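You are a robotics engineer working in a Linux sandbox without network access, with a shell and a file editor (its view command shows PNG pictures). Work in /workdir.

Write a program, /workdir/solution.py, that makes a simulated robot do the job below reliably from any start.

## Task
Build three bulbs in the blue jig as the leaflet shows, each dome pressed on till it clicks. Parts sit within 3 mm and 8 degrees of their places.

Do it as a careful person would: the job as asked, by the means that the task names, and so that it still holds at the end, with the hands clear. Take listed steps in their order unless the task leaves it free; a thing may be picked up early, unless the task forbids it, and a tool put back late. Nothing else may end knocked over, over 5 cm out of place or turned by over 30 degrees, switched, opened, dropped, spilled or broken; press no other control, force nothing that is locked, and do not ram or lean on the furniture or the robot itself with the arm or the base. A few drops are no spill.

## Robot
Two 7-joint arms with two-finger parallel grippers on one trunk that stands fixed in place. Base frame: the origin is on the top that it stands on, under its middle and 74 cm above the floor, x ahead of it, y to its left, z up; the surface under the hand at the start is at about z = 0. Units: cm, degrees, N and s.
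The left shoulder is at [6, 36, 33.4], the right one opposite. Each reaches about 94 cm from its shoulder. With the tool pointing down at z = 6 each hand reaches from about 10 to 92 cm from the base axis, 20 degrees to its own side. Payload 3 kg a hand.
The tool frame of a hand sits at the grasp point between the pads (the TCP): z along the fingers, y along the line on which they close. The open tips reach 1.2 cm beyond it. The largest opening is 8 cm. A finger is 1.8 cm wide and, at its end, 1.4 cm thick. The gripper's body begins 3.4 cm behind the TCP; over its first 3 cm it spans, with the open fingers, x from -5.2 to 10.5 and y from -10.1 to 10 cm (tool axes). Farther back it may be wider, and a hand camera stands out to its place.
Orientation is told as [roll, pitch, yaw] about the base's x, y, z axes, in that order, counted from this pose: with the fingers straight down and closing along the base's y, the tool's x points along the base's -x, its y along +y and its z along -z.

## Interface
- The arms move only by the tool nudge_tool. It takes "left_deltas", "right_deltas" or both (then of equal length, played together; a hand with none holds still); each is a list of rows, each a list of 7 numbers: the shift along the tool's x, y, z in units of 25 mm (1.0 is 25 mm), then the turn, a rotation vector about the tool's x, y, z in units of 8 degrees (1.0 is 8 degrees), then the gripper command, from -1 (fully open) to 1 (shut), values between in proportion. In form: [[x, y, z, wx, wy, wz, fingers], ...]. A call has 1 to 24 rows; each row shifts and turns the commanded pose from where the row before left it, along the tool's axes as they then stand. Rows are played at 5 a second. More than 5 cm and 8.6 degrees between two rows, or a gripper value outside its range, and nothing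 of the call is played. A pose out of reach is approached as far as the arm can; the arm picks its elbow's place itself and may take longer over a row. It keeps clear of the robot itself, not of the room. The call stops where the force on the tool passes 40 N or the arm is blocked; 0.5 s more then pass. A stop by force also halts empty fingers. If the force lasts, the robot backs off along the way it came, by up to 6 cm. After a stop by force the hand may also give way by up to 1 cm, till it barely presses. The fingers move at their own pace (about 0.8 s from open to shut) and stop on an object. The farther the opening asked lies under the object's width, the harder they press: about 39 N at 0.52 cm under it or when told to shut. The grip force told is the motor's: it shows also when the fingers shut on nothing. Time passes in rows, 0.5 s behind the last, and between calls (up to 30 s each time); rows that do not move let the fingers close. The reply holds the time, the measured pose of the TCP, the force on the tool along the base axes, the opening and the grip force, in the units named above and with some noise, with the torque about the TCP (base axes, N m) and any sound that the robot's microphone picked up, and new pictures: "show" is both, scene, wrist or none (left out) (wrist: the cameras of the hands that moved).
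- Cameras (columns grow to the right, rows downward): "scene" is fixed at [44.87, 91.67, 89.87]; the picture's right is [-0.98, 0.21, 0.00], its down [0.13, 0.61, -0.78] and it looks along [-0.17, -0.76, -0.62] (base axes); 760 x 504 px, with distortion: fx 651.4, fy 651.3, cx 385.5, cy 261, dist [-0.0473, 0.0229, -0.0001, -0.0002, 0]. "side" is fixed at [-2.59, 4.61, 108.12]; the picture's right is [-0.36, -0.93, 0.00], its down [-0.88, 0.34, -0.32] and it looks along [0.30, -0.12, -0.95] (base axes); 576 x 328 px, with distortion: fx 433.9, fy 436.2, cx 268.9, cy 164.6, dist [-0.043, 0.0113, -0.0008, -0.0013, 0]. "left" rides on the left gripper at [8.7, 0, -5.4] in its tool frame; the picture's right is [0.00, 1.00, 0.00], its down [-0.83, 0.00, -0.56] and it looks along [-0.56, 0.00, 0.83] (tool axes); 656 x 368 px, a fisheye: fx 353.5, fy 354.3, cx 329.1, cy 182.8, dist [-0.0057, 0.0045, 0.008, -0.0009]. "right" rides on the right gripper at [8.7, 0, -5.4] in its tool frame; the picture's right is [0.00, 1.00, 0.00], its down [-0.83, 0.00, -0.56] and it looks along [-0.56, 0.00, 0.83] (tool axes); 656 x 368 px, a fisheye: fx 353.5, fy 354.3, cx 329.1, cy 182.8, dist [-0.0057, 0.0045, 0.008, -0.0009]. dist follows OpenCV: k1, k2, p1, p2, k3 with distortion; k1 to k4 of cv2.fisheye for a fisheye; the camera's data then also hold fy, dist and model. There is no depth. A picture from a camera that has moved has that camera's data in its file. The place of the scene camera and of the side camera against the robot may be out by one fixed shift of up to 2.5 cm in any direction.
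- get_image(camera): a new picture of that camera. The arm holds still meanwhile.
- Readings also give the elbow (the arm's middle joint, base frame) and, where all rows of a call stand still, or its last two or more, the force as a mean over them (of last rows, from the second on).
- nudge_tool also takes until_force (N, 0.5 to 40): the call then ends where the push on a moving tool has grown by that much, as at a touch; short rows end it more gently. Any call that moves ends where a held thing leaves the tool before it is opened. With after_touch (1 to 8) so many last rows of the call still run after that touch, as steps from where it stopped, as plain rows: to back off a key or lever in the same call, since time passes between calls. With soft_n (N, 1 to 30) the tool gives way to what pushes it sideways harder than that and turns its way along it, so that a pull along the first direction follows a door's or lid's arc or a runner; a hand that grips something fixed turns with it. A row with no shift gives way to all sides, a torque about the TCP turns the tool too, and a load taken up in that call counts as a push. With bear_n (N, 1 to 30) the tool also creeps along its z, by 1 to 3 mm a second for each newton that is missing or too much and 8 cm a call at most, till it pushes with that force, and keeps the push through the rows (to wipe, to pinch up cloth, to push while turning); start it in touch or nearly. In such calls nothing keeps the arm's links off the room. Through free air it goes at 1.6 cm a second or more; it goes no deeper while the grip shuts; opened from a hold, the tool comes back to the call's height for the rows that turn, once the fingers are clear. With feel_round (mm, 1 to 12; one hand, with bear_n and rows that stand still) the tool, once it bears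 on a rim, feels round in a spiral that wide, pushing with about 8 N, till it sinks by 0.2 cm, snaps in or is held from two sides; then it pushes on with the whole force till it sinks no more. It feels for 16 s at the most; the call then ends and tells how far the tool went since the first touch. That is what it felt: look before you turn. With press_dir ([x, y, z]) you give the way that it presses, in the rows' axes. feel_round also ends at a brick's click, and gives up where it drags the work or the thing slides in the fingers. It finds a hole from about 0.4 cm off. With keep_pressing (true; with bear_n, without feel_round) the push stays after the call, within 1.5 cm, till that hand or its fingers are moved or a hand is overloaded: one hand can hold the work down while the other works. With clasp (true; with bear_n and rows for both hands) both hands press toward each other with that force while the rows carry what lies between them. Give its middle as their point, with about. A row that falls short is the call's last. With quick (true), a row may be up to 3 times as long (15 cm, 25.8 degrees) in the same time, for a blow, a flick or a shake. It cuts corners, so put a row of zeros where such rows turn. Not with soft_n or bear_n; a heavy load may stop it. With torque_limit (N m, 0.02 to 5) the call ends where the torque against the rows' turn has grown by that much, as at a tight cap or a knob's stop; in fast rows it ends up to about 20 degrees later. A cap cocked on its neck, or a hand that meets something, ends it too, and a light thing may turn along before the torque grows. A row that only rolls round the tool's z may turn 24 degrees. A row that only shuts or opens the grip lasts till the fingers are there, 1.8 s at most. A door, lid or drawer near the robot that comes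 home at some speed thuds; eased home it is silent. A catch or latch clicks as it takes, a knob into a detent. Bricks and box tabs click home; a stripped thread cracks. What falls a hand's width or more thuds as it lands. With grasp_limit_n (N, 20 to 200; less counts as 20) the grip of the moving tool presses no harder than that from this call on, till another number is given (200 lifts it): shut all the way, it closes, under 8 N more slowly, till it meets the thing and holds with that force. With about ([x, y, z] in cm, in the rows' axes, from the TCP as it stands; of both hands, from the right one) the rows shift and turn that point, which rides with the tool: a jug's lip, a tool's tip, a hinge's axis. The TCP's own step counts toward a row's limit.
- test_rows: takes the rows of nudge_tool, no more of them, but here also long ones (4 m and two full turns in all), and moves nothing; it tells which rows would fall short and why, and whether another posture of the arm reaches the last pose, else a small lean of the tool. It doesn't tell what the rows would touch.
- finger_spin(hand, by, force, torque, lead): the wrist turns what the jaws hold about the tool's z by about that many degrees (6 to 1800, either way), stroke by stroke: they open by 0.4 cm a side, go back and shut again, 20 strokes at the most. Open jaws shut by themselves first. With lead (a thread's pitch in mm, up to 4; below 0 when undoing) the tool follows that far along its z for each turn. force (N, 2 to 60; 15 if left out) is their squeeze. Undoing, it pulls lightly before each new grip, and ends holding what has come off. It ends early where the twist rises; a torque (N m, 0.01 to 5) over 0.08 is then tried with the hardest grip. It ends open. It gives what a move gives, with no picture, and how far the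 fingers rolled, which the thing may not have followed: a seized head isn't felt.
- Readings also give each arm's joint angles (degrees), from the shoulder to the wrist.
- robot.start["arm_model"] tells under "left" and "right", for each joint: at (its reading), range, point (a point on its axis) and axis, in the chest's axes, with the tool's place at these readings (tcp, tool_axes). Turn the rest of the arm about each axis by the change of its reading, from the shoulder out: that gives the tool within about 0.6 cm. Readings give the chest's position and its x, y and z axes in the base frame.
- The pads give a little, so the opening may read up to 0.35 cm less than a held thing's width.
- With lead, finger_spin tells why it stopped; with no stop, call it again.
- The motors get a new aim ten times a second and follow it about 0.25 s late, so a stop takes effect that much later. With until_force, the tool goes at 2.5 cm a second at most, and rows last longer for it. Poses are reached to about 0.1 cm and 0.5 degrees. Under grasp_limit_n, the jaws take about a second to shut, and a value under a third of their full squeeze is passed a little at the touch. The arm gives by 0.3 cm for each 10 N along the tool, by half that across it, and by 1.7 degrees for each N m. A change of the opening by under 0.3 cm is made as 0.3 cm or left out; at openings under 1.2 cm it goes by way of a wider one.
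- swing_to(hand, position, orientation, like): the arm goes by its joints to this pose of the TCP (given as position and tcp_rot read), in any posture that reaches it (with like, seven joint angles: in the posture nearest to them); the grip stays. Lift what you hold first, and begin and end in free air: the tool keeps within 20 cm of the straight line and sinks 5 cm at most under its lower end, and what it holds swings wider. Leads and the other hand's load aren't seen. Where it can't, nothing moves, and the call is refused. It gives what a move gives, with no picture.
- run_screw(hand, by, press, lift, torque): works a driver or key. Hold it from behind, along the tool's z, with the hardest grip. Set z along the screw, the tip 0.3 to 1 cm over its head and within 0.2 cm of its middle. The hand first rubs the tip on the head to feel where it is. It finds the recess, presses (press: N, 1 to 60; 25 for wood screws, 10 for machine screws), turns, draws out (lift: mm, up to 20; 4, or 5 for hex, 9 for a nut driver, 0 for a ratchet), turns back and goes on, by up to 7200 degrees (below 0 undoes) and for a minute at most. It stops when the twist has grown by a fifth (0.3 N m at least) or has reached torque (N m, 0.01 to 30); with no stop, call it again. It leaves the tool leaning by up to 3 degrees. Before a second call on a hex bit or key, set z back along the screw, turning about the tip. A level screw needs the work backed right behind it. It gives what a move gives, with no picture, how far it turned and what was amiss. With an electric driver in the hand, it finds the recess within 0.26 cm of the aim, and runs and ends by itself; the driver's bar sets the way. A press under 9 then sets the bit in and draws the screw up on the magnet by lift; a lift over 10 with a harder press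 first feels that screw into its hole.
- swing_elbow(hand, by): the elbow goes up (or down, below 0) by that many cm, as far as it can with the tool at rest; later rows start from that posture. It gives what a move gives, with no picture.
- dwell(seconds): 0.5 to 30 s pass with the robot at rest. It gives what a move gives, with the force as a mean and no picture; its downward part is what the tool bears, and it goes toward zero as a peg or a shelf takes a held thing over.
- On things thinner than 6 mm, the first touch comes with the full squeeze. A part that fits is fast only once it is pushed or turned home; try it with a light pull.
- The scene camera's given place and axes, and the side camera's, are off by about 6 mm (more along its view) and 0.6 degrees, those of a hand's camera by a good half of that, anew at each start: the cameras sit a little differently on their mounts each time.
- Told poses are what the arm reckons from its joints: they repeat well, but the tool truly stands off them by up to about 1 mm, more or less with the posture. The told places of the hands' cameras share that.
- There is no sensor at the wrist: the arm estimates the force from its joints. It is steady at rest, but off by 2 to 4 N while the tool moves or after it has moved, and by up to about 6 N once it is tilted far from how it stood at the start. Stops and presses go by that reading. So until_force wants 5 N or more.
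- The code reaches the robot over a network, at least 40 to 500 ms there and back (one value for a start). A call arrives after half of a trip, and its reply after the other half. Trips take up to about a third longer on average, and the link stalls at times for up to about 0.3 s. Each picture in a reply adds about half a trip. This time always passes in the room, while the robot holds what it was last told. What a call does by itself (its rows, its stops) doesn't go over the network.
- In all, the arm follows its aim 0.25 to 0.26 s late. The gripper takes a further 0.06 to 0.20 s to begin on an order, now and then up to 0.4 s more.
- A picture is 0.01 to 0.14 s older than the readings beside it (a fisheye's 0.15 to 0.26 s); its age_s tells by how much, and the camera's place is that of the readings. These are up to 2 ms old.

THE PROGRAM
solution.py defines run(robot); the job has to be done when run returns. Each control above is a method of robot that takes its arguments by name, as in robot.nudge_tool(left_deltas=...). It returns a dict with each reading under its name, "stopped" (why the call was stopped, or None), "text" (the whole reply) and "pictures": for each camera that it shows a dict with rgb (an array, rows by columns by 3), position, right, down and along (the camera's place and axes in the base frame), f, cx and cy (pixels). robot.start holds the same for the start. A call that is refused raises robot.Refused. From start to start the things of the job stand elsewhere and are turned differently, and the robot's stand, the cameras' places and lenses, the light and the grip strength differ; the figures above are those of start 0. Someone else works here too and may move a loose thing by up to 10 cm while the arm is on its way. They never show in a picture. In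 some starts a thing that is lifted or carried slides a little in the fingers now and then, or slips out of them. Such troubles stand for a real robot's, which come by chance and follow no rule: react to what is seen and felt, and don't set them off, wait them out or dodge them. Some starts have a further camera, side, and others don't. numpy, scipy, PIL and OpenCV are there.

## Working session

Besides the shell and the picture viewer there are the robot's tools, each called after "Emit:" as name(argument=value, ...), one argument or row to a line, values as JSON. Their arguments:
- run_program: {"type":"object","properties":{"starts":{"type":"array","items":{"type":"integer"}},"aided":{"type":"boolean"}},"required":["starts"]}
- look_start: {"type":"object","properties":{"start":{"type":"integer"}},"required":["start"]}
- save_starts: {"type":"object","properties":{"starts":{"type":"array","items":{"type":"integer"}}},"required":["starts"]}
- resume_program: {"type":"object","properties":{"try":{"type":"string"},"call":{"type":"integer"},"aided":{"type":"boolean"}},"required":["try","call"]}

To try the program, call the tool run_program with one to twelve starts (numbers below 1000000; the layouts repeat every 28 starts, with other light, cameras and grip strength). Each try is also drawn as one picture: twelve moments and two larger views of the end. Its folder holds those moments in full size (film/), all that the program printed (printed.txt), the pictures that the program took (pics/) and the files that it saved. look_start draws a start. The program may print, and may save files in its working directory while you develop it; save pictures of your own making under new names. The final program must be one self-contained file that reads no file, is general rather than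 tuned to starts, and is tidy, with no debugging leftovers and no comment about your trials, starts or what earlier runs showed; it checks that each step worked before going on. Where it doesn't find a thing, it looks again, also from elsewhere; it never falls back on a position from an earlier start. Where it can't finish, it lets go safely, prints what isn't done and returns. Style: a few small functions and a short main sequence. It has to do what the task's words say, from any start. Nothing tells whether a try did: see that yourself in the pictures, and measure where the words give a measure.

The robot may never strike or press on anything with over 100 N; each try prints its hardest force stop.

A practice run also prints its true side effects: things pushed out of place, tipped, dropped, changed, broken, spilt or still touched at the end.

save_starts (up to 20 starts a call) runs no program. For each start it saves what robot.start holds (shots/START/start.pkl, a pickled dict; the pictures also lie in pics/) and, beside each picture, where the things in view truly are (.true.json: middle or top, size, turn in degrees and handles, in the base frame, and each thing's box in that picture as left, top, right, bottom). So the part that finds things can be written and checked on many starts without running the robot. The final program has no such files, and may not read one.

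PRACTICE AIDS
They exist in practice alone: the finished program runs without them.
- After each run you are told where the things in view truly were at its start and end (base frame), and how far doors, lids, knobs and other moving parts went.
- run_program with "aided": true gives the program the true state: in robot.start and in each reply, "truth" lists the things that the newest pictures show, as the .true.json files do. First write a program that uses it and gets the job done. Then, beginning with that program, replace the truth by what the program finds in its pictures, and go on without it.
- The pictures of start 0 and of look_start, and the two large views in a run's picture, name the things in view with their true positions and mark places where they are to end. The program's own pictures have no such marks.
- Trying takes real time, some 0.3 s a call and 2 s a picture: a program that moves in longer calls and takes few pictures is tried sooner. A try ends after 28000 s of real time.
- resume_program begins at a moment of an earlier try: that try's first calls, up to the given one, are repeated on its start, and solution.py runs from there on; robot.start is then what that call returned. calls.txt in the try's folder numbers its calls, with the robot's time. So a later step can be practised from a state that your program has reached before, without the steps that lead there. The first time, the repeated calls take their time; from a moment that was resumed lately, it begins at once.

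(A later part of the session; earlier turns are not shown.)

```bash
cd /workdir && cat src/65_bench.py src/70_plan.py
```

```text
# ---------------------------------------------------------------- what is known of the bench

REACH_ALONG = 58        # the job's things lie within this distance to either side of the jig
WALL = 44               # and the wall stands this far behind it
CEILING = 90            # the arms keep under this height
ROOMY, TIGHT, GRAZING = 0.35, 0.05, -0.4        # gaps between a hand at work and the outlines of the things round it
CELLS = grid(MAP_X, MAP_Y, [1.5]).reshape(len(MAP_X), len(MAP_Y), 3)


def bare(view):
    return ramp(np.abs(view.grey - 80), 45, 25) * ramp(np.abs(view.blue), 0.08, 0.04)


def guess_jig(views):
    blue = mosaic(views, lambda view: ramp(view.blue, 0.07, 0.14), JIG_TOP)
    return find_oblong(blue, mosaic(views, bare, 0.5), (12.45, 2.97), range(-180, 0, 5))


class Bench:
    def __init__(self):
        self.jig = self.tray = None
        self.origin = pose([24, 0, 0])      # the base's axes at the jig; till it is found, as near as it may be
        self.fixed = [level(13), self.across(14, 27.5)]     # till more has been seen
        self.screens = []           # corners of things that hide the top
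        self.parts = []             # the loose ones
        self.bulbs = [[], [], []]   # the parts that sit in each socket
        self.unchecked = None       # the plan by which a part was put in that has still to be checked
        self.strokes = []           # from where and by how much the robot has tried to drag parts
        self.seen = np.zeros(CELLS.shape[:2], bool)
        self.margin = ROOMY

    def but(self, **changes):
        other = copy(self)
        vars(other).update(changes)
        return other

    def set_jig(self, T):
        first, self.origin = self.jig is None, pose(T[:3, 3] * [1, 1, 0])
        self.jig = self.origin @ pose(rotation=turn(Z, yaw_of(T[:3, 0])))
        if first:
            self.fixed = [level(LOOSE_HEIGHT), self.across(14, 27.5), *self.surroundings()]

    def across(self, behind, height, span=(-200, 200)):
        """All that lies farther than this behind the jig, up to the height."""
        return box(self.origin, (behind, 90), span, (0, height))

    def surroundings(self):
        """Room for whatever stands beyond the job's own stretch of the bench."""
        spans = (-200, -REACH_ALONG - 6), (REACH_ALONG + 6, 200)
        return [self.across(behind, height, span) for span in spans for behind, height in ((-14, 13), (19, 27.5))]

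    def find_fixtures(self, views):
        near = np.abs(CELLS[..., 1] - self.jig[1, 3]) < REACH_ALONG - 15
        self.fixed = [*self.surroundings(), box(self.jig, (-12.5, 12.5), (-3, 3), (0, JIG_TOP)),
                      box(self.jig, (-14.7, 14.7), (-1.15, 1.15), (0, 0.32))]
        self.fixed += [drum(self.jig @ pose(x * X), 0.5, (0, 0.55)) for x in (-13.55, 13.55)]
        self.fixed += [drum(self.jig @ pose(i * PITCH * X), 1.8, (0, 3.1)) for i in (-1, 0, 1)]

        white = mosaic(views, whiteness, 0.3)
        foot, score = find_oblong(white, 1 - white, (21, 1.2), np.arange(-120, -60, 1.5), near, open_back=True)
        if score > 0.6:
            board = foot @ pose(-1.2 * Y, turn(X, -36))
            self.fixed += [box(board, (-21.7, 21.7), (-0.5, 9), (0, 33.2)), box(foot, (-21.7, 21.7), (6, 21), (0, 10))]
            self.screens.append(np.vstack([apply(board, grid([-22, 22], [-0.3], [0, 33])),
                                           apply(foot, grid([-22, 22], [21], [0]))]))
        else:
            self.fixed.append(self.across(19, 27.5))

        dark = mosaic(views, lambda view: ramp(view.grey, 95, 45) * ramp(np.abs(view.blue), 0.08, 0.04), 0.6)
        tray, score = find_oblong(dark, (1 - dark) * mosaic(views, bare, 0.6), TRAY_HALF, range(-180, 0, 3), near)
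        if score > 0.12:
            self.tray = tray = fit_tray(views, tray)
            self.fixed.append(box(tray, *np.outer(TRAY_HALF + 0.1, [-1, 1]), (0, TRAY_TOP)))
            for x in (-7.7, 0, 7.7):
                self.fixed += [drum(tray @ pose([x, -4, 0]), 1.9, (0, 2.5)),
                               box(tray, (x - 1.2, x + 1.2), (3.8, 5.6), (0, 1.6))]

        red = mosaic(views, lambda view: ramp(view.red, 0.15, 0.25), 3) > 0.5
        labels, count = ndimage.label(ndimage.binary_opening(red & (np.abs(CELLS[..., 0] - 25) < 25), iterations=3))
        for i in range(count):
            centre, size, angle = cv2.minAreaRect(CELLS[labels == i + 1, :2].astype(np.float32))
            spans = np.outer(np.add(size, 1.5), [-0.5, 0.5])
            self.fixed.append(box(pose([*centre, 0], turn(Z, angle)), *spans, (0, 3.1)))

    def on_tray(self, point):
        return self.tray is not None and (np.abs(apply(inv(self.tray), point)[:2]) < TRAY_HALF).all()

    def floor(self, point):
        if (np.abs(apply(inv(self.jig), point)[:2]) < [12.45, 2.97]).all():
            return JIG_TOP
        return TRAY_TOP * self.on_tray(point)

    def within(self, points):
        return (np.abs(points - self.jig[:3, 3] + 3 * X)[..., :2] < [31, REACH_ALONG]).all(-1)

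    def solids(self, without=()):
        parts = [part for part in sum(self.bulbs, self.parts) if part not in without]
        room = [self.across(WALL, 150), box(pose(), (-90, 120), (-200, 200), (CEILING, 200))]
        return room + MAST + self.fixed + [solid for part in parts for solid in part.solids]

    def seat(self, kind, socket):
        """Where a part belongs. The driver's board is toward the robot, and all else goes by the body."""
        if self.bulbs[socket]:
            return self.bulbs[socket][0].T @ pose((kind.seat - BODY.seat) * Z)
        return self.jig @ pose([(socket - 1) * PITCH, 0, kind.seat])

    def open_sockets(self, kind):
        return [i for i, bulb in enumerate(self.bulbs) if len(bulb) == KINDS.index(kind)]

    def loose(self, kind):
        return [part for part in self.parts if part.kind is kind]

    def missing(self, kind):
        return sum(len(bulb) <= KINDS.index(kind) for bulb in self.bulbs) - len(self.loose(kind))

    def notice(self, view):
        """Brings the list of loose parts up to date with a picture."""
        for corners in self.screens + [part.hull for bulb in self.bulbs for part in bulb]:
            view.hide(corners)
        rows, columns = view.grey.shape
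        ground = view.on_level(grid(range(rows), range(columns))[:, ::-1].reshape(rows, columns, 2), 2.0)
        allowed = self.within(ground) & (view.hidden == 0) & (unit(view.eye - ground)[..., 2] > 0.64)
        found = find_white_parts(view, allowed, self.floor) + find_drivers(view, allowed, self.floor)
        found = [part for part in found if view.shows(view.project(part.hull)).mean() > 0.75]
        for part in found:
            view.hide(part.hull)

        def plain(points):
            round_them = view.shows(view.project(points[..., None, :] + circle(2.5, 0, 8))).all(-1)
            return round_them & (unit(view.eye - points)[..., 2] > 0.75)

        self.seen |= plain(CELLS) & (np.linalg.norm(view.eye - CELLS, axis=-1) < 52)
        for old in list(self.parts):
            room = 1.5 if old.kind is DRIVER else 3.5
            new = min((p for p in found if (p.kind is DRIVER) == (old.kind is DRIVER)),
                      key=lambda p: np.linalg.norm(p.middle - old.middle), default=None)
            if new and np.linalg.norm(new.middle - old.middle) < room:
                found.remove(new)
                if new.distance < max(old.distance, 30):
                    old.update(new)
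            elif plain(old.middle) and np.linalg.norm(old.middle - view.eye) < max(old.distance, 35):
                self.parts.remove(old)
        self.parts += found
# ---------------------------------------------------------------- planning how a part is carried

class Grasp:
    """A way to hold a part: the tool's pose in the part's frame."""

    def __init__(self, kind, tool, play, width=None):
        self.kind, self.tool = kind, tool
        self.width = width or (kind.width if kind is not DRIVER else np.abs(tool[:2, 1]) @ [1.6, 0.9])
        self.opening = min(self.width + play, 8.0)
        self.load = carried(inv(tool), kind.balls)
        self.by_edges = kind is DRIVER and self.width > 1.2


class Plan:
    """An arm, a part and a grasp, the part's goal (in a socket or on the top) and the postures above both ends."""

    def __init__(self, cost, arm, part, grasp, goal, socket, pick, place):
        self.cost, self.arm, self.part, self.grasp = cost, arm, part, grasp
        self.goal, self.socket, self.pick, self.place = goal, socket, pick, place
        self.over = above_goal(goal @ grasp.tool, part.kind, goal, grasp.load)


class Stroke:
    """An arm that draws a part along with shut fingers: its posture, the tool's pose on the part, and the shift."""

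    def __init__(self, cost, arm, part, posture, start, shift):
        self.cost, self.arm, self.part = cost, arm, part
        self.posture, self.start, self.shift = posture, start, shift


def grasps(bench, part, step, leans, play=2.1, over=0.2):
    """The grasps whose fingers close level and point downward, with their tips at least that far over the floor."""
    for angle, lean in grid(range(0, 360, step), leans):
        R, grip = pointing(angle, lean), np.interp(abs(lean), [0, 90], part.kind.grip)
        tcp = -0.6 * (part.kind.width < 2) * R[:, 2] * [1, 1, 0] + (grip + np.abs(R[2]) @ [0.9, 0, 1.2]) * Z
        T = part.T @ pose(tcp, R)
        if abs(T[2, 1]) < 0.2 and T[2, 2] < -0.45:
            short = bench.floor(part.middle) + over - lowest(carried(T, finger_balls(0)))
            yield Grasp(part.kind, inv(part.T) @ shifted(T, max(short, 0) * Z), play)


def cap_grasps(bench, body, play):
    """The grasps that take a body by its cap when it lies or stands on its head."""
    tips = bench.floor(body.middle) + (4.4 if body.on_head else 0.2)
    for angle, lean in grid([0, 180], [45, -45, 55] if body.on_head else [0, 20, -20]):
        T = pose(apply(body.T, 1.6 * Z), pointing(yaw_of(body.T[:3, 1]) + 90 + angle, lean))
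        T = above(T, (finger_balls(0), tips))
        if clearance(carried(T, PALM), body.solids) > GRAZING:
            yield Grasp(BODY, inv(body.T) @ T, play, 2.4)


def shifting_grasps(bench, part):
    step, leans = 15, [0, 18, -18, 25, -25, 32, -32, 40, -40, 45, 50, 55, 60]
    if not part.upright:
        step, leans = 90, [25, 33, 40, 50, 60, -25, -33, -40, tilt_of(part.T), -tilt_of(part.T)]
    ways = [(2.1, 0.2)] if bench.margin == ROOMY else [(2.1, 0.2), (0.9, 0.2)] + [(0.9, 0.4)] * (not part.upright)
    found = [grasp for way in ways for grasp in grasps(bench, part, step, leans, *way)]
    if part.kind is BODY and not part.upright:
        found += cap_grasps(bench, part, ways[-1][0] + 0.5)
    return found


def above(T, *needs):
    """T raised till each of the sets of balls, given in the tool's frame, is over its height."""
    return shifted(T, max(height - lowest(carried(T, balls)) for balls, height in needs) * Z)


def above_part(T):
    return above(T, (hand_balls(8), LOOSE_HEIGHT + TRAVEL_MARGIN))


def above_goal(T, kind, goal, load):
    under = goal[2, 3] + (0 if goal[2, 3] < 1 else 4.0 if kind is DRIVER else 1.9 if kind is BODY else 1.1)
    return above(T, (hand_balls(8), max(goal[2, 3] + kind.height + 1.0, LOOSE_HEIGHT)), (load, under + 1.7))


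def room_on_way(T, top, hand, solids, load=np.zeros((0, 4))):
    """The least gap to the solids on the way straight up from T to top."""
    way = np.array([between(T, top, share) for share in np.linspace(0, 1, 5)])
    over_top = lowest(carried(T, hand[:len(PALM)])) - 0.1
    return min(clearance(carried(way, np.vstack([hand, load])), solids, 2.0).min(),
               over_top if over_top > TIGHT else -np.inf)


def visit(arm, T, top, hand, solids, margin, load=np.zeros((0, 4))):
    """The posture at top from which the tool can go straight down to T, and its cost."""
    room = room_on_way(T, top, hand, solids, load)
    if room < margin or clearance(carried(T, hand), arm.keep_out) < min(margin, 0):
        return None, np.inf
    q, cost = arm.posture([top, T], hand, solids, min(margin, 0))
    return q, cost + 1.5 * max(1.5 - room, 0) + (180 - tilt_of(T)) / 24


def pick_posture(arm, bench, part, grasp):
    T = part.T @ grasp.tool
    return visit(arm, T, above_part(T), hand_balls(grasp.opening), bench.solids([part]), bench.margin)


def place_posture(arm, bench, part, grasp, goal, socket):
    T = goal @ grasp.tool
    solids = bench.solids([part] + ([] if socket is None else bench.bulbs[socket]))
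    load = grasp.load[carried(T, grasp.load)[:, 2] > (0 if socket is None else 5.5)]
    top, hand = above_goal(T, part.kind, goal, grasp.load), hand_balls(min(grasp.width + 1.4, 8))
    return visit(arm, T, top, hand, solids, max(bench.margin, TIGHT), load)


def unhandiness(arm, T):
    """A quick guess at what the arm's posture costs with the tool at T."""
    out = T[:3, 3] - arm.base
    return (abs(wrap(yaw_of(-T[:3, 0]) - yaw_of(out))) / 120 + abs(np.hypot(*out[:2]) - 52) / 25
            + (180 - tilt_of(T)) / 24)


def risk(arm, part, grasp):
    """The cost of taking a driver askew or a body by its cap, and of a grasp like one that has failed."""
    missed = sum(other is arm and gap(T, part.T @ grasp.tool)[1] < 20 for other, T in part.missed)
    askew = (part.kind is DRIVER) * (abs(grasp.tool[0, 1]) + 3 * abs(grasp.tool[0, 1] * grasp.tool[1, 1]))
    return askew + 3 * (grasp.width < part.kind.width / 2) + (4 * missed if missed < 2 else np.inf)


def best_plan(bench, part, options, enough=4, later=lambda goal: 0):
    """The cheapest of the first few options (arm, grasp, goal, socket, extra cost) that can be carried out."""
    def guess(option):
        arm, grasp, goal, _, extra = option
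        return extra + unhandiness(arm, part.T @ grasp.tool) + unhandiness(arm, goal @ grasp.tool)

    picks, places, plans = {}, {}, []
    for arm, grasp, goal, socket, extra in sorted((option for option in options if option[-1] < np.inf), key=guess):
        if (arm, grasp) not in picks:
            picks[arm, grasp] = pick_posture(arm, bench, part, grasp)
        pick, pick_cost = picks[arm, grasp]
        if pick is None:
            continue
        key = arm, tuple((goal @ grasp.tool).round(2).flat)
        if key not in places:
            places[key] = place_posture(arm, bench, part, grasp, goal, socket)
        place, place_cost = places[key]
        if place is not None and later(goal) < np.inf:
            change = np.abs(pick - place)
            cost = pick_cost + place_cost + extra + later(goal) + change[2:6].max() / 100 + 5 * (change[0] > 150)
            plans.append(Plan(cost, arm, part, grasp, goal, socket, pick, place))
            if sum(max(3 / max(plan.cost, 3), 0.15) for plan in plans) >= enough:
                break
    return min(plans, key=lambda plan: plan.cost, default=None)


def fitting_grasps(bench, part):
    """Sets of grasps for putting the part in: the plain ones first, then those for a socket near an arm's base."""
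    leans = [10, -10, 18, -18, 25, -25, 32, -32]
    ways = [(180, [0]), (180, leans), (90, [0] + leans)] if part.kind is DRIVER else [(15, [0, 18, -18]), (15, leans)]
    return [list(grasps(bench, part, *way)) for way in ways if part.upright]


def plan_fitting(arms, bench, part, sockets, enough=4):
    """A plan that takes the part straight to one of the sockets."""
    def suits(holds, socket):
        goal = bench.seat(part.kind, socket)
        return any(place_posture(arm, bench, part, grasp, goal, socket)[0] is not None for grasp, arm in holds)

    turns = [0] if part.kind is DRIVER else [0, 180] if part.kind is BODY else range(0, 360, 30)
    sets = [list(product(found, [arm for arm in arms if arm.calibrated])) for found in fitting_grasps(bench, part)]
    options = []
    for socket in sockets:
        goals = [bench.seat(part.kind, socket) @ pose(rotation=turn(Z, angle)) for angle in turns]
        for grasp, arm in next((holds for holds in sets if suits(holds, socket)), []):
            cost = risk(arm, part, grasp)
            options += [(arm, grasp, goal, socket, cost) for goal in goals]
    return best_plan(bench, part, options, enough)


def free_spots(arms, bench, part, count=10):
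    """Places on the bare top with room round them, each with its cost."""
    spots = bench.jig[:3, 3] + grid(np.arange(-17, 18, 2), np.arange(-50, 51, 2), [0])
    solids = bench.solids([part]) + [drum(pose(arm.base), 14, (0, 20)) for arm in arms]
    solids.append(box(bench.jig, (-14, 14), (-5, 5), (0, 11)))
    room = clearance(np.stack([balls_of(spots + z * Z, 0) for z in (1, 6)], 1), solids, 10.0)
    off_reach = np.min([np.abs(np.linalg.norm(spots - arm.base, axis=1) - 52) for arm in arms], 0)
    cost = (10 - room) / 2 + off_reach / 20 + np.linalg.norm(spots - part.middle, axis=1) / 40
    cost[room < 4.5] = np.inf
    for _ in range(count):
        best = cost.argmin()
        if np.isfinite(cost[best]):
            yield spots[best], cost[best]
        cost[np.linalg.norm(spots - spots[best], axis=1) < 7] = np.inf


def plan_shifting(arms, bench, part, rest=np.eye(4), enough=4):
    """A plan that sets the part down, upright or at rest as given, on a free spot from which it can go on."""
    holds = []
    for arm in arms:
        ranked = sorted(((arm, grasp, risk(arm, part, grasp)) for grasp in shifting_grasps(bench, part)),
                        key=lambda hold: hold[2] + unhandiness(arm, part.T @ hold[1].tool))
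        holds += islice((hold for hold in ranked if pick_posture(arm, bench, part, hold[1])[0] is not None), 10)
    without, costs = bench.but(margin=ROOMY, parts=[other for other in bench.parts if other is not part]), {}

    def later(goal):
        there = Part(part.kind, goal)
        key = tuple((goal[:3, 3] if there.upright and part.kind is not DRIVER else goal).round(1).flat)
        if key not in costs:
            plan = (plan_fitting_later(arms, without, there) if there.upright
                    else plan_shifting(arms, without, there, enough=0))
            costs[key] = plan.cost if plan else np.inf
        return costs[key]

    goals = [(stood(rest, part.kind, spot, angle, 0), cost)
             for spot, cost in free_spots(arms, bench, part) for angle in range(0, 360, 30)]
    return best_plan(bench, part, [(arm, grasp, goal, None, cost + more) for arm, grasp, cost in holds
                                   for goal, more in goals], enough, later)


def plan_freeing(arms, bench, part, enough=4):
    """A plan that stands the part on a free spot, or else lays it where there is room to stand it up."""
    if part.on_head:
        for _ in range(12):     # being round, it may be thought of as turned any way
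            part.T = part.T @ pose(rotation=turn(Z, 30))
            plan = plan_shifting(arms, bench, part, lying(Y, 90, 5.0, 2.85), 1)
            if plan:
                return plan
        return None
    plan = plan_shifting(arms, bench, part, enough=enough)
    if plan or part.upright:
        return plan
    return plan_shifting(arms, bench, part, shifted(part.T, -bench.floor(part.middle) * Z), 1)


def touching(point, R):
    """The tool's pose with the lowest edge of the shut fingers at the point."""
    return pose(point - R @ [0.9 * np.clip(-R[2, 0] * 10, -1, 1), 0, 1.2], R)


def drag_shifts(arms, bench, part):
    """The ways in which the part is free to slide: first those after which it can be grasped, and the roomiest."""
    def free(shift):
        gaps = clearance(np.array([balls + [*(share * shift[:2]), 0.2, 0] for share in (0, 0.3, 0.6, 1)]), solids)
        return gaps.min() > min(gaps[0], 0) - 0.1 and gaps[-1] > 0 and tried.count(tuple(shift)) < 2

    def still_tight(shift):
        there = Part(part.kind, shifted(part.T, shift))
        parts = [there if other is part else other for other in bench.parts]
        return plan_freeing(arms, bench.but(parts=parts, margin=TIGHT), there, 0) is None

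    solids, balls, shifts = bench.solids([part]), carried(part.T, part.kind.balls), circle(5, 0, 12)
    room = clearance(balls_of(part.middle * [1, 1, 0] + 7 * Z + shifts, 0)[:, None], solids + arms[0].keep_out, 20.0)
    tried = [tuple(shift) for middle, shift in bench.strokes if np.linalg.norm(middle - part.middle) < 1]
    return sorted(filter(free, shifts[np.argsort(-room)]), key=still_tight)[:5]


def drag_points(part, shift):
    """Where the fingertips may start: on the part's middle or its end; behind a body, or else on top of its rim."""
    balls, way = carried(part.T, part.kind.balls), unit(shift)
    if part.kind is BODY:
        axis, high = part.T[:3, 2], balls[balls[:, 2] + balls[:, 3] > 3.2]
        behind = (high[:, 3] - (high[:, :3] - part.middle) @ way).max() + 1.7
        rim = apply(part.T, BODY.height * Z) + BODY.width / 2 * unit(Z - axis[2] * axis)
        return part.middle - behind * way + 0.8 * Z, rim - 0.4 * way
    tops = balls[:, :3] + balls[:, 3:] * Z
    tops = tops[tops[:, 2] > tops[:, 2].max() - 0.1]
    return tops.mean(0), tops[(tops @ shift).argmax()]


def plan_dragging(arms, bench, part):
    """A stroke that draws the part out of a place that is too tight for a grasp."""
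    if part.kind.width > 2 and (part.upright or part.on_head):
        return None
    solids, hand = bench.solids([part]), hand_balls(0)
    for choice, shift in product((0, 1), drag_shifts(arms, bench, part)):
        point = drag_points(part, shift)[choice]
        starts = [touching(point, pointing(*way)) for way in grid(range(0, 360, 15), [0, 20, -20, 35, -35, 50, 55])]
        visits = [(*visit(arm, T, above_part(T), hand, solids, TIGHT), arm, T) for T in starts for arm in arms
                  if room_on_way(T, shifted(T, shift), hand, solids) > TIGHT]
        strokes = [Stroke(cost, arm, part, q, T, shift) for q, cost, arm, T in visits if q is not None]
        if strokes:
            return min(strokes, key=lambda stroke: stroke.cost)
    return None


def plan_fitting_later(arms, bench, part):
    """How the part could be fitted when its turn comes, with the bodies standing in the jig."""
    stage = KINDS.index(part.kind)
    later = bench.but(parts=[other for other in bench.parts if KINDS.index(other.kind) > stage],
                      bulbs=[bulb or [Part(BODY, bench.seat(BODY, i))] for i, bulb in enumerate(bench.bulbs)])
    return plan_fitting(arms, later, part, [i for i, bulb in enumerate(bench.bulbs) if len(bulb) <= stage], 0)


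def in_the_way(bench, parts, places):
    """The other parts that stand near these parts or places, the nearest first."""
    wanted = np.array([part.middle for part in parts] + places)
    away = {other: np.linalg.norm(wanted - other.middle, axis=1).min()
            for other in bench.parts if other not in parts and not other.moved}
    return [other for other in sorted(away, key=away.get) if away[other] < 14]


def plans_for(arms, bench, kind):
    """What might be done next to get a part of this kind into the jig, the most fitting first."""
    def freeing(parts):
        benches = [bench.but(margin=margin) for margin in (ROOMY, TIGHT, GRAZING)]
        return (plan_freeing(arms, narrow, part) for narrow in benches for part in parts)

    yield from (plan_dragging(arms, bench, part) for part in bench.parts if len(part.missed) > 3)
    for part in bench.parts if kind is BODY else []:        # what the bodies would box in is taken away beforehand
        near = (np.abs(apply(inv(bench.jig), part.middle)[:2]) < [PITCH + 18, 18]).all()
        if part.kind is not BODY and near and not plan_fitting_later(arms, bench, part):
            yield from freeing([part])
            yield from freeing(in_the_way(bench, [part], []))
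            yield plan_dragging(arms, bench, part)
    sockets = bench.open_sockets(kind)
    parts = sorted(bench.loose(kind), key=lambda part: np.linalg.norm(part.middle - bench.jig[:3, 3]))
    yield from (plan_fitting(arms, bench, part, sockets) for part in parts)
    yield from freeing(parts + in_the_way(bench, parts, [bench.seat(BODY, i)[:3, 3] for i in sockets]))
    yield from (plan_dragging(arms, bench, part) for part in parts)


def choose_plan(arms, bench, kind):
    return next(filter(None, plans_for(arms, bench, kind)), None)
```

```bash
cd /workdir && cat src/78_close.py src/80_act.py src/90_main.py
```

```text
# ---------------------------------------------------------------- measuring at close range

def hide_nearer(view, bench, point, but=()):
    for part in sum(bench.bulbs, bench.parts):
        if part not in but and np.linalg.norm(part.middle - view.eye) < np.linalg.norm(point - view.eye):
            view.hide(part.hull)


def refit(view, bench, part):
    """Looks for the part where it was last seen. Whether it is there, as far as the picture can tell."""
    hide_nearer(view, bench, part.middle, [part])
    if view.shows(view.project(part.hull)).mean() < 0.6:
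        return True
    if part.kind is DRIVER:
        new = fit_driver(view, part.T, (-4, 0, 4))
    else:
        new = fit_white_part(view, part.kind, part.T)
    if new is None or new.match < (0.8 if part.kind is DRIVER else 0.55):
        return False
    part.T = new.T
    return True


def fit_held_white_part(view, tool, held, width):
    """A dome gives a little in the grip, and any part may have slid down."""
    def shape(eye):
        edges = held.kind.edges(eye)
        x, y, _ = apply(T, edges[:, 0]).T
        return edges[(x > 0) | (np.abs(y) < width / 2 + 0.1)]

    squash = min((width + 0.15) / DOME.width, 1) if held.kind is DOME else 1
    to_camera = inv(view.T) @ tool @ np.diag([1, squash, 1, 1])
    spread, best = [0.3, 0.1, 0.3, 1, 0.01 if held.kind is DOME else 5, 0.01], (held.T, 0)
    for slide in np.arange(0, 2.5 if held.kind is BODY else 1, 0.4):
        T = shifted(held.T, -slide * tool[2, :3])
        x, match, _ = fit_edges([(view, view.grey, shape)], lambda x: [to_camera @ twist(x) @ T],
                                spread, (14, 9, 5, 3, 2))
        if match > best[1] + 0.05:
            best = twist(x) @ T, match
    return best


def fit_held_driver(view, tool, held):
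    """The picture can't tell how far off the driver is; on the line of sight, the likeliest place is taken."""
    pinch = pose([0, 0, 0.9])
    fits = []
    for angle in range(-24, 25, 3):
        swung = pinch @ pose(rotation=turn(Y, angle)) @ inv(pinch)
        match, T, pixel = match_driver(view, [tool @ swung @ held.T], 0.8, 22)
        fits.append((match - 0.01 * (angle != 0) - 0.001 * abs(angle), T, pixel))
    match, T, pixel = max(fits, key=lambda fit: fit[0])
    if T is None:
        return held.T, 0
    T, eye, sight = inv(tool) @ T, apply(inv(tool), view.eye), view.rays(pixel) @ tool[:3, :3]
    eye -= 0.06 * X         # its colours show a little toward the camera
    middle, weights = apply(T, DRIVER.middle), sight / np.array([0.13, 0.13, 0.07]) ** 2
    return shifted(T, eye + sight * ((middle - eye) @ weights) / (sight @ weights) - middle), match


def measure_held(arm, view):
    """Finds how the part really sits between the fingers. Of a body held by its cap, too little can be seen."""
    held = arm.held
    if not arm.holds:
        raise Stuck(f'the {held.kind.name} has slipped out of the fingers')
    if held.kind is DRIVER:
        T, held.match = fit_held_driver(view, arm.tool, held)
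    else:
        T, held.match = fit_held_white_part(view, arm.tool, held, arm.width)
    if held.match > (0.75 if held.kind is DRIVER else 0.45) and arm.width > held.kind.width / 2:
        held.T = T


def find_in_body(view, body):
    """The driver as it stands or leans in the body at this pose, or None."""
    centre = body @ pose(4.6 * Z)
    poses = [centre @ pose(rotation=turn(X, b) @ turn(Y, a)) @ pose(-DRIVER.middle)
             for a, b in grid(range(-45, 46, 9), range(-36, 37, 9))]
    match, T, pixel = match_driver(view, poses, 1.0, 12)
    if match < 0.55:
        return None
    return Part(DRIVER, shifted(T, view.on_level(pixel, centre[2, 3]) - centre[:3, 3]), match)


def measure_seat(view, bench, socket, kind):
    """How far the socket, or the rim of the body in it, is from where it was thought to be."""
    bulb = bench.bulbs[socket]
    hide_nearer(view, bench, bench.seat(BODY, socket)[:3, 3], bulb)
    if bulb:
        old, point = bulb[0].T, BODY.height * Z
        new, match, _ = fit_pose(view, body_edges, old, [0.3, 0.3, 0.3, 0.5, 0.5, 0.01], (9, 5, 3, 2), BODY.height)
    else:
        old, point = bench.jig, [(socket - 1) * PITCH, 0, 3.1]
        new, match = fit_jig(view, old, [0.3, 0.3, 0.15, 0.3, 0.3, 1], (9, 5, 3, 2))
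    expected, seen = apply(old, point), apply(new, point)
    if kind is DRIVER:      # like the driver itself, the rim is placed by its known height
        seen = view.on_level(view.project(seen), expected[2])
    return (seen - expected) * (match > 0.4)
# ---------------------------------------------------------------- handling the parts

# For each kind: how far above its seat it meets the socket's edge, where the lowering ends, how far above
# its seat it may stop and still be in, and by how much the fingers open to let it go.
FITS = {BODY: (1.9, -0.5, 0.6, 1.55), DRIVER: (0.9, 0.3, 0.55, 0.35),
        PLATE: (0.9, -0.4, 0.4, 0.6), DOME: (0.65, -0.4, 0.32, 1.6)}
FEELING = np.array([(0, 0), (0, 0), (0.2, 0), (-0.2, 0), (0, 0.18), (0, -0.18), (0.4, 0), (-0.4, 0)])
# Inside a seated body, fingers on a driver's faces, or on its edges, have room to open only above these heights.
LEDGE, RIM_FOOT = 7.18, 7.5


def approach(arm, T):
    """Goes level till it is over T, and then down to it. Whether something has stopped it."""
    arm.move(at_height(T, arm.sent[2, 3]), within=1.2)
    return arm.move(T, 1.0, until_force=8)


def feel(arm, T, force=6):
    """Goes slowly down to T, or till it touches. Whether it has touched."""
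    return arm.move(T, 0.3, until_force=force)


def lift(arm, height):
    arm.move(at_height(arm.sent, height), within=2.5)


def let_go(arm, opening):
    arm.held = None
    arm.grip(opening)


def take(arm, part, grasp):
    """From right above the part: goes down and grips it."""
    if approach(arm, part.T @ grasp.tool):
        raise Stuck(f'something is in the way to the {part.kind.name}')
    opening = arm.opening
    arm.grip(0)
    if not 0.8 * min(grasp.width, part.kind.width) - 0.1 < arm.width < grasp.width + 0.5:
        arm.grip(opening)
        raise Stuck(f'the fingers have missed the {part.kind.name}')
    arm.held = Part(part.kind, inv(arm.tool) @ part.T)


def pick(bench, plan):
    arm, part = plan.arm, plan.part
    top = above_part(part.T @ plan.grasp.tool)
    part.inspected = False
    part.missed.append((arm, top))
    arm.grip(plan.grasp.opening)
    go(arm, bench, plan.pick, top)
    view = arm.look()
    arm.hide_robot(view)
    if not refit(view, bench, part):
        raise Stuck(f"the {part.kind.name} isn't where it was")
    take(arm, part, plan.grasp)
    part.missed.clear()
    bench.parts.remove(part)
    lift(arm, top[2, 3])


def carry(bench, plan):
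    plan.arm.travel(plan.place, bench.solids(), plan.over)


def set_down(bench, plan):
    carry(bench, plan)
    arm, part, height = plan.arm, plan.part, plan.arm.sent[2, 3]
    measure_held(arm, arm.look())
    T = plan.goal @ inv(arm.held.T)
    if part.kind is DRIVER or lowest(carried(T, hand_balls(arm.width))) < 0.2:
        T = plan.goal @ plan.grasp.tool
    if not approach(arm, shifted(T, 1.5 * Z)):
        feel(arm, shifted(T, -(3 if part.kind is BODY else 0.7) * Z))
    part.T, part.moved, part.inspected, part.distance = plan.goal, True, False, np.inf
    bench.parts.append(part)
    let_go(arm, plan.grasp.opening)
    lift(arm, height)


def drag(bench, stroke):
    """Presses lightly on the part with shut fingers, and draws it along."""
    arm, part, top = stroke.arm, stroke.part, above_part(stroke.start)
    part.inspected, part.missed = False, []
    bench.strokes.append((part.middle, stroke.shift))
    arm.grip(0)
    go(arm, bench, stroke.posture, top)
    if not approach(arm, shifted(stroke.start, 0.7 * Z)):
        feel(arm, shifted(stroke.start, -0.5 * Z))
    arm.move(shifted(arm.sent, -0.1 * Z))
    feel(arm, shifted(arm.sent, stroke.shift), 10)
    part.T = shifted(part.T, (arm.tool - stroke.start)[:3, 3] * [1, 1, 0])
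    lift(arm, top[2, 3])


def aim(bench, plan):
    """The tool's pose with the part in its seat, from a picture that shows both."""
    arm = plan.arm
    view = arm.look()
    measure_held(arm, view)
    if arm.held.match < 0.35 or gap(inv(arm.held.T), plan.grasp.tool)[1] > 14:
        raise Stuck(f'the {arm.held.kind.name} has turned in the fingers')
    arm.hide_robot(view)
    view.hide(apply(arm.tool, arm.held.hull))
    return shifted(plan.goal, measure_seat(view, bench, plan.socket, plan.part.kind)) @ inv(arm.held.T)


def lower_in(bench, plan):
    """Lowers the part into its socket. Where it stops on the edge, it looks again and tries a little aside."""
    arm, height = plan.arm, plan.arm.sent[2, 3]
    edge_height, end, allowed, _ = FITS[plan.part.kind]
    for aside in FEELING:
        T = aim(bench, plan)
        T = shifted(T, aside @ unit(T[:3, :2].T * [1, 1, 0]))
        if plan.grasp.by_edges:
            T = above(T, (finger_balls(0), RIM_FOOT - end))
        if not approach(arm, shifted(T, (edge_height + 0.7) * Z)):
            feel(arm, shifted(T, end * Z))
        if arm.tool[2, 3] - max(T[2, 3], (plan.goal @ plan.grasp.tool)[2, 3]) < allowed:
            return T
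        lift(arm, height)
    raise Stuck(f"the {plan.part.kind.name} doesn't go in")


def let_go_driver(arm, T, opening, height):
    """Raises the driver till the fingers have room to open, so that it drops home."""
    arm.held = None
    for more in (0, 0.15, 0.3):
        arm.move(above(T, (finger_balls(0), height + more)))
        arm.grip(opening)
        if arm.width > arm.opening - 0.12:
            return
        arm.grip(0)


def count_in(bench, plan):
    plan.part.T, bench.unchecked = bench.seat(plan.part.kind, plan.socket), plan
    bench.bulbs[plan.socket].append(plan.part)


def count_out(bench, plan):
    bench.unchecked = None
    bench.bulbs[plan.socket].pop()


def insert(bench, plan):
    arm, part, height = plan.arm, plan.part, plan.arm.sent[2, 3]
    T = lower_in(bench, plan)
    plan.goal = at_height(pose((T @ arm.held.T)[:3, 3], plan.goal[:3, :3]), part.kind.seat)
    count_in(bench, plan)
    opening = max(arm.width + FITS[part.kind][3], 1.25)
    if part.kind is DRIVER:
        let_go_driver(arm, T, opening, RIM_FOOT if plan.grasp.by_edges else LEDGE)
    else:
        let_go(arm, opening)
    lift(arm, height)


def put_in(bench, plan):
    """Brings the held part to its socket. If it slips out right there, it may have fallen in."""
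    arm = plan.arm
    arm.sounds.clear()
    try:
        carry(bench, plan)
        insert(bench, plan)
    except Stuck:
        near = np.linalg.norm((arm.tool - plan.goal)[:2, 3]) < 8
        if near and not arm.holds and not bench.unchecked and plan.part.kind is not BODY:
            count_in(bench, plan)
        raise


def shut_fingers_over(bench, plan):
    """Brings the shut fingers over the part that was put in. The tool's pose in which they touch its top."""
    arm, kind = plan.arm, plan.part.kind
    if gap(arm.sent, plan.over)[0] > 3 or gap(arm.sent, plan.over)[1] > 15:
        go(arm, bench, plan.place, plan.over)
    arm.grip(0)
    if arm.width > 0.5:
        arm.held = Part(kind, inv(plan.grasp.tool))
        count_out(bench, plan)
        raise Stuck(f'the {kind.name} has stuck to the fingers')
    return touching(apply(plan.goal, kind.height * Z), arm.sent[:3, :3])


def press(bench, plan):
    """Presses on the part with shut fingers, on a dome till it clicks. How far it stands above its seat."""
    arm, T = plan.arm, shut_fingers_over(bench, plan)
    touched = approach(arm, shifted(T, 0.7 * Z))
    for force in () if touched else (20, 28, 34) if plan.part.kind is DOME else (6,):
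        touched = feel(arm, shifted(T, -(0.3 + force / 25) * Z), force)
        if arm.heard('snap') or abs(arm.tool[2, 3] - T[2, 3]) > 0.3:
            break
    proud = arm.tool[2, 3] - T[2, 3] if touched else -1.0
    lift(arm, plan.over[2, 3])
    return proud


def stroke_upright(bench, plan, driver):
    """Draws the top of a leaning driver toward the middle, so that it drops into its pocket."""
    arm, out = plan.arm, unit((apply(driver.T, DRIVER.height * Z) - plan.goal[:3, 3]) * [1, 1, 0])
    T = shifted(shut_fingers_over(bench, plan), 0.8 * out)
    if approach(arm, shifted(T, 1.3 * Z)) or feel(arm, shifted(T, -0.5 * Z)):
        arm.move(shifted(arm.sent, -1.5 * out), 0.08, within=3, bear_n=5)
        arm.sent = arm.tool
    lift(arm, plan.over[2, 3])


def looks_into(bench, plan):
    """Pictures of the inside of the body in the socket, the nearest first."""
    def dislike(swivel, tilt, R):
        return abs(swivel) / 120 + tilt / 5

    point = apply(bench.seat(BODY, plan.socket), 4.4 * Z)
    return filter(None, (look_at([plan.arm], bench, point, distance, dislike) for distance in (16, 22, 30)))


def body_in_socket(bench, plan):
    """How far the seated body's pins are turned from the jig's line, or None if it isn't there."""
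    for view in looks_into(bench, plan):
        body = fit_white_part(view, BODY, plan.goal, 0.2)
        angle = body and pocket_turn(view, body.T)
        if angle is not None and np.linalg.norm(body.middle - plan.part.middle) < 0.6:
            return angle
    return None


def settle_driver(bench, plan):
    """Looks and feels whether the driver is home in its pocket, and rights it if it leans."""
    for attempt in range(12):
        view = next(looks_into(bench, plan), None)
        driver = view and find_in_body(view, bench.seat(BODY, plan.socket))
        leans = driver and tilt_of(driver.T) > 14
        if (not leans or attempt > 2) and abs(press(bench, plan)) < 0.2:
            bench.unchecked = None
            return
        if not driver:
            count_out(bench, plan)
            raise Stuck("the driver isn't in its body")
        stroke_upright(bench, plan, driver)
    raise Impasse('a driver has jammed in its body')


def check(bench, plan):
    """Makes sure that the part last put in sits right, and takes it out again if it doesn't."""
    arm, part = plan.arm, plan.part
    if part.kind is DRIVER:
        return settle_driver(bench, plan)
    if part.kind is BODY:
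        angle = body_in_socket(bench, plan)
        part.T = pose(part.T[:3, 3], turn(Z, angle or 0) @ bench.jig[:3, :3])
        sits, proud = angle is not None and abs(angle) < 4, 0
    else:
        proud = press(bench, plan)
        sits = arm.heard('snap') if part.kind is DOME else abs(proud) < 0.25
    if sits:
        bench.unchecked = None
        return
    arm.grip(plan.grasp.opening if part.kind.width > 2 else 1.9)
    go(arm, bench, plan.place, plan.over)
    count_out(bench, plan)
    part.T = shifted(plan.goal, max(proud, 0) / 2 * Z)
    take(arm, part, plan.grasp)
    raise Stuck(f"the {part.kind.name} doesn't sit right")
# ---------------------------------------------------------------- the job

def rise(arm):
    """Takes the hand and its load straight up, clear of all parts."""
    top = above(arm.sent, (np.vstack([hand_balls(8), arm.load]), LOOSE_HEIGHT + 2))
    if arm.sent[2, 3] < 15:
        with suppress(Stuck):
            lift(arm, max(top[2, 3], arm.sent[2, 3] + 3))


def put_aside(arm, bench):
    """Stands what the hand holds on a free spot."""
    part, grasp = Part(arm.held.kind, arm.tool @ arm.held.T), Grasp(arm.held.kind, inv(arm.held.T), 2.1, arm.width)
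    goals = [(stood(rest, part.kind, spot, angle, 0), cost + 10 * (tilt_of(rest) > 20))
             for spot, cost in free_spots([arm, arm.other], bench, part)
             for rest, _ in part.kind.rests for angle in range(0, 360, 30)]
    for goal, _ in sorted(goals, key=lambda goal: goal[1] + unhandiness(arm, goal[0] @ grasp.tool)):
        q, cost = place_posture(arm, bench, part, grasp, goal, None)
        if q is not None:
            return set_down(bench, Plan(cost, arm, part, grasp, goal, None, None, q))
    raise Stuck(f'there is no place for the {part.kind.name}')


def free_hands(arms, bench):
    """Gets both hands empty and up in the free."""
    for arm in arms:
        if arm.held:
            arm.call('dwell', seconds=1)
        if not arm.holds:
            arm.held = None
        rise(arm)
        if arm.holds:
            put_aside(arm, bench)


def advance(arms, bench, kind):
    """Takes the next step toward a part of this kind in each socket."""
    if bench.unchecked:
        return check(bench, bench.unchecked)
    if not bench.loose(kind):
        search_anew(arms, bench, kind, bench.jig[:3, 3])
    plan = choose_plan(arms, bench, kind)
    if plan is None:
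        raise Impasse(f'no {kind.name} can be brought into the jig')
    if not plan.part.inspected:
        inspect(arms, bench, plan.part)
    elif isinstance(plan, Stroke):
        drag(bench, plan)
        inspect(arms, bench, plan.part)
    else:
        pick(bench, plan)
        (set_down if plan.socket is None else put_in)(bench, plan)


def recover(arms, bench):
    """After a step has failed: frees the hands and looks for what may have got lost."""
    where = min((arm.tool[:3, 3] for arm in arms if not arm.parked), key=lambda p: p[2], default=bench.jig[:3, 3])
    free_hands(arms, bench)
    bench.seen[:] = False
    search(arms, bench, KINDS, where, 36)


def fit_all(arms, bench, kind):
    failed = False
    for _ in range(60):
        try:
            if failed:
                recover(arms, bench)
            if not bench.open_sockets(kind) and not bench.unchecked:
                return
            advance(arms, bench, kind)
            failed = False
        except Stuck:
            failed = True
    raise Impasse(f'a {kind.name} could not be fitted')


def put_down_here(arm):
    """Lowers what the hand holds till it touches, and lets go."""
    arm.move(above(arm.sent, (arm.load, -0.5)), 1.0, until_force=6)
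    let_go(arm, min(arm.width + 1.4, 8))


def withdraw(arms, bench):
    """Parks both arms with empty hands."""
    for attempt in range(5):
        with suppress(Stuck):
            for arm in arms:
                if arm.holds and attempt > 1:
                    put_down_here(arm)
            free_hands(arms, bench)
            for arm in arms:
                arm.park(bench.solids())
            return


def not_done(bench):
    """What each socket still lacks, in words."""
    sure = [len(bulb) - bool(bench.unchecked and bench.unchecked.socket == i) for i, bulb in enumerate(bench.bulbs)]
    return '; '.join(f'socket {i + 1} lacks its ' + ', '.join(kind.name for kind in KINDS[count:])
                     for i, count in enumerate(sure) if count < len(KINDS))


def run(robot):
    reading, bench = dict(robot.start), Bench()
    arms = left, right = Arm(robot, reading, 'left'), Arm(robot, reading, 'right')
    left.other, right.other = right, left
    try:
        for arm in arms:
            lift(arm, max(arm.sent[2, 3], 36))
        withdraw(arms, bench)
        survey(arms, bench)
        for kind in KINDS:
            fit_all(arms, bench, kind)
    except (Stuck, Impasse) as trouble:
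        print(f'Not finished, as {trouble}: {not_done(bench)}.')
    withdraw(arms, bench)
```

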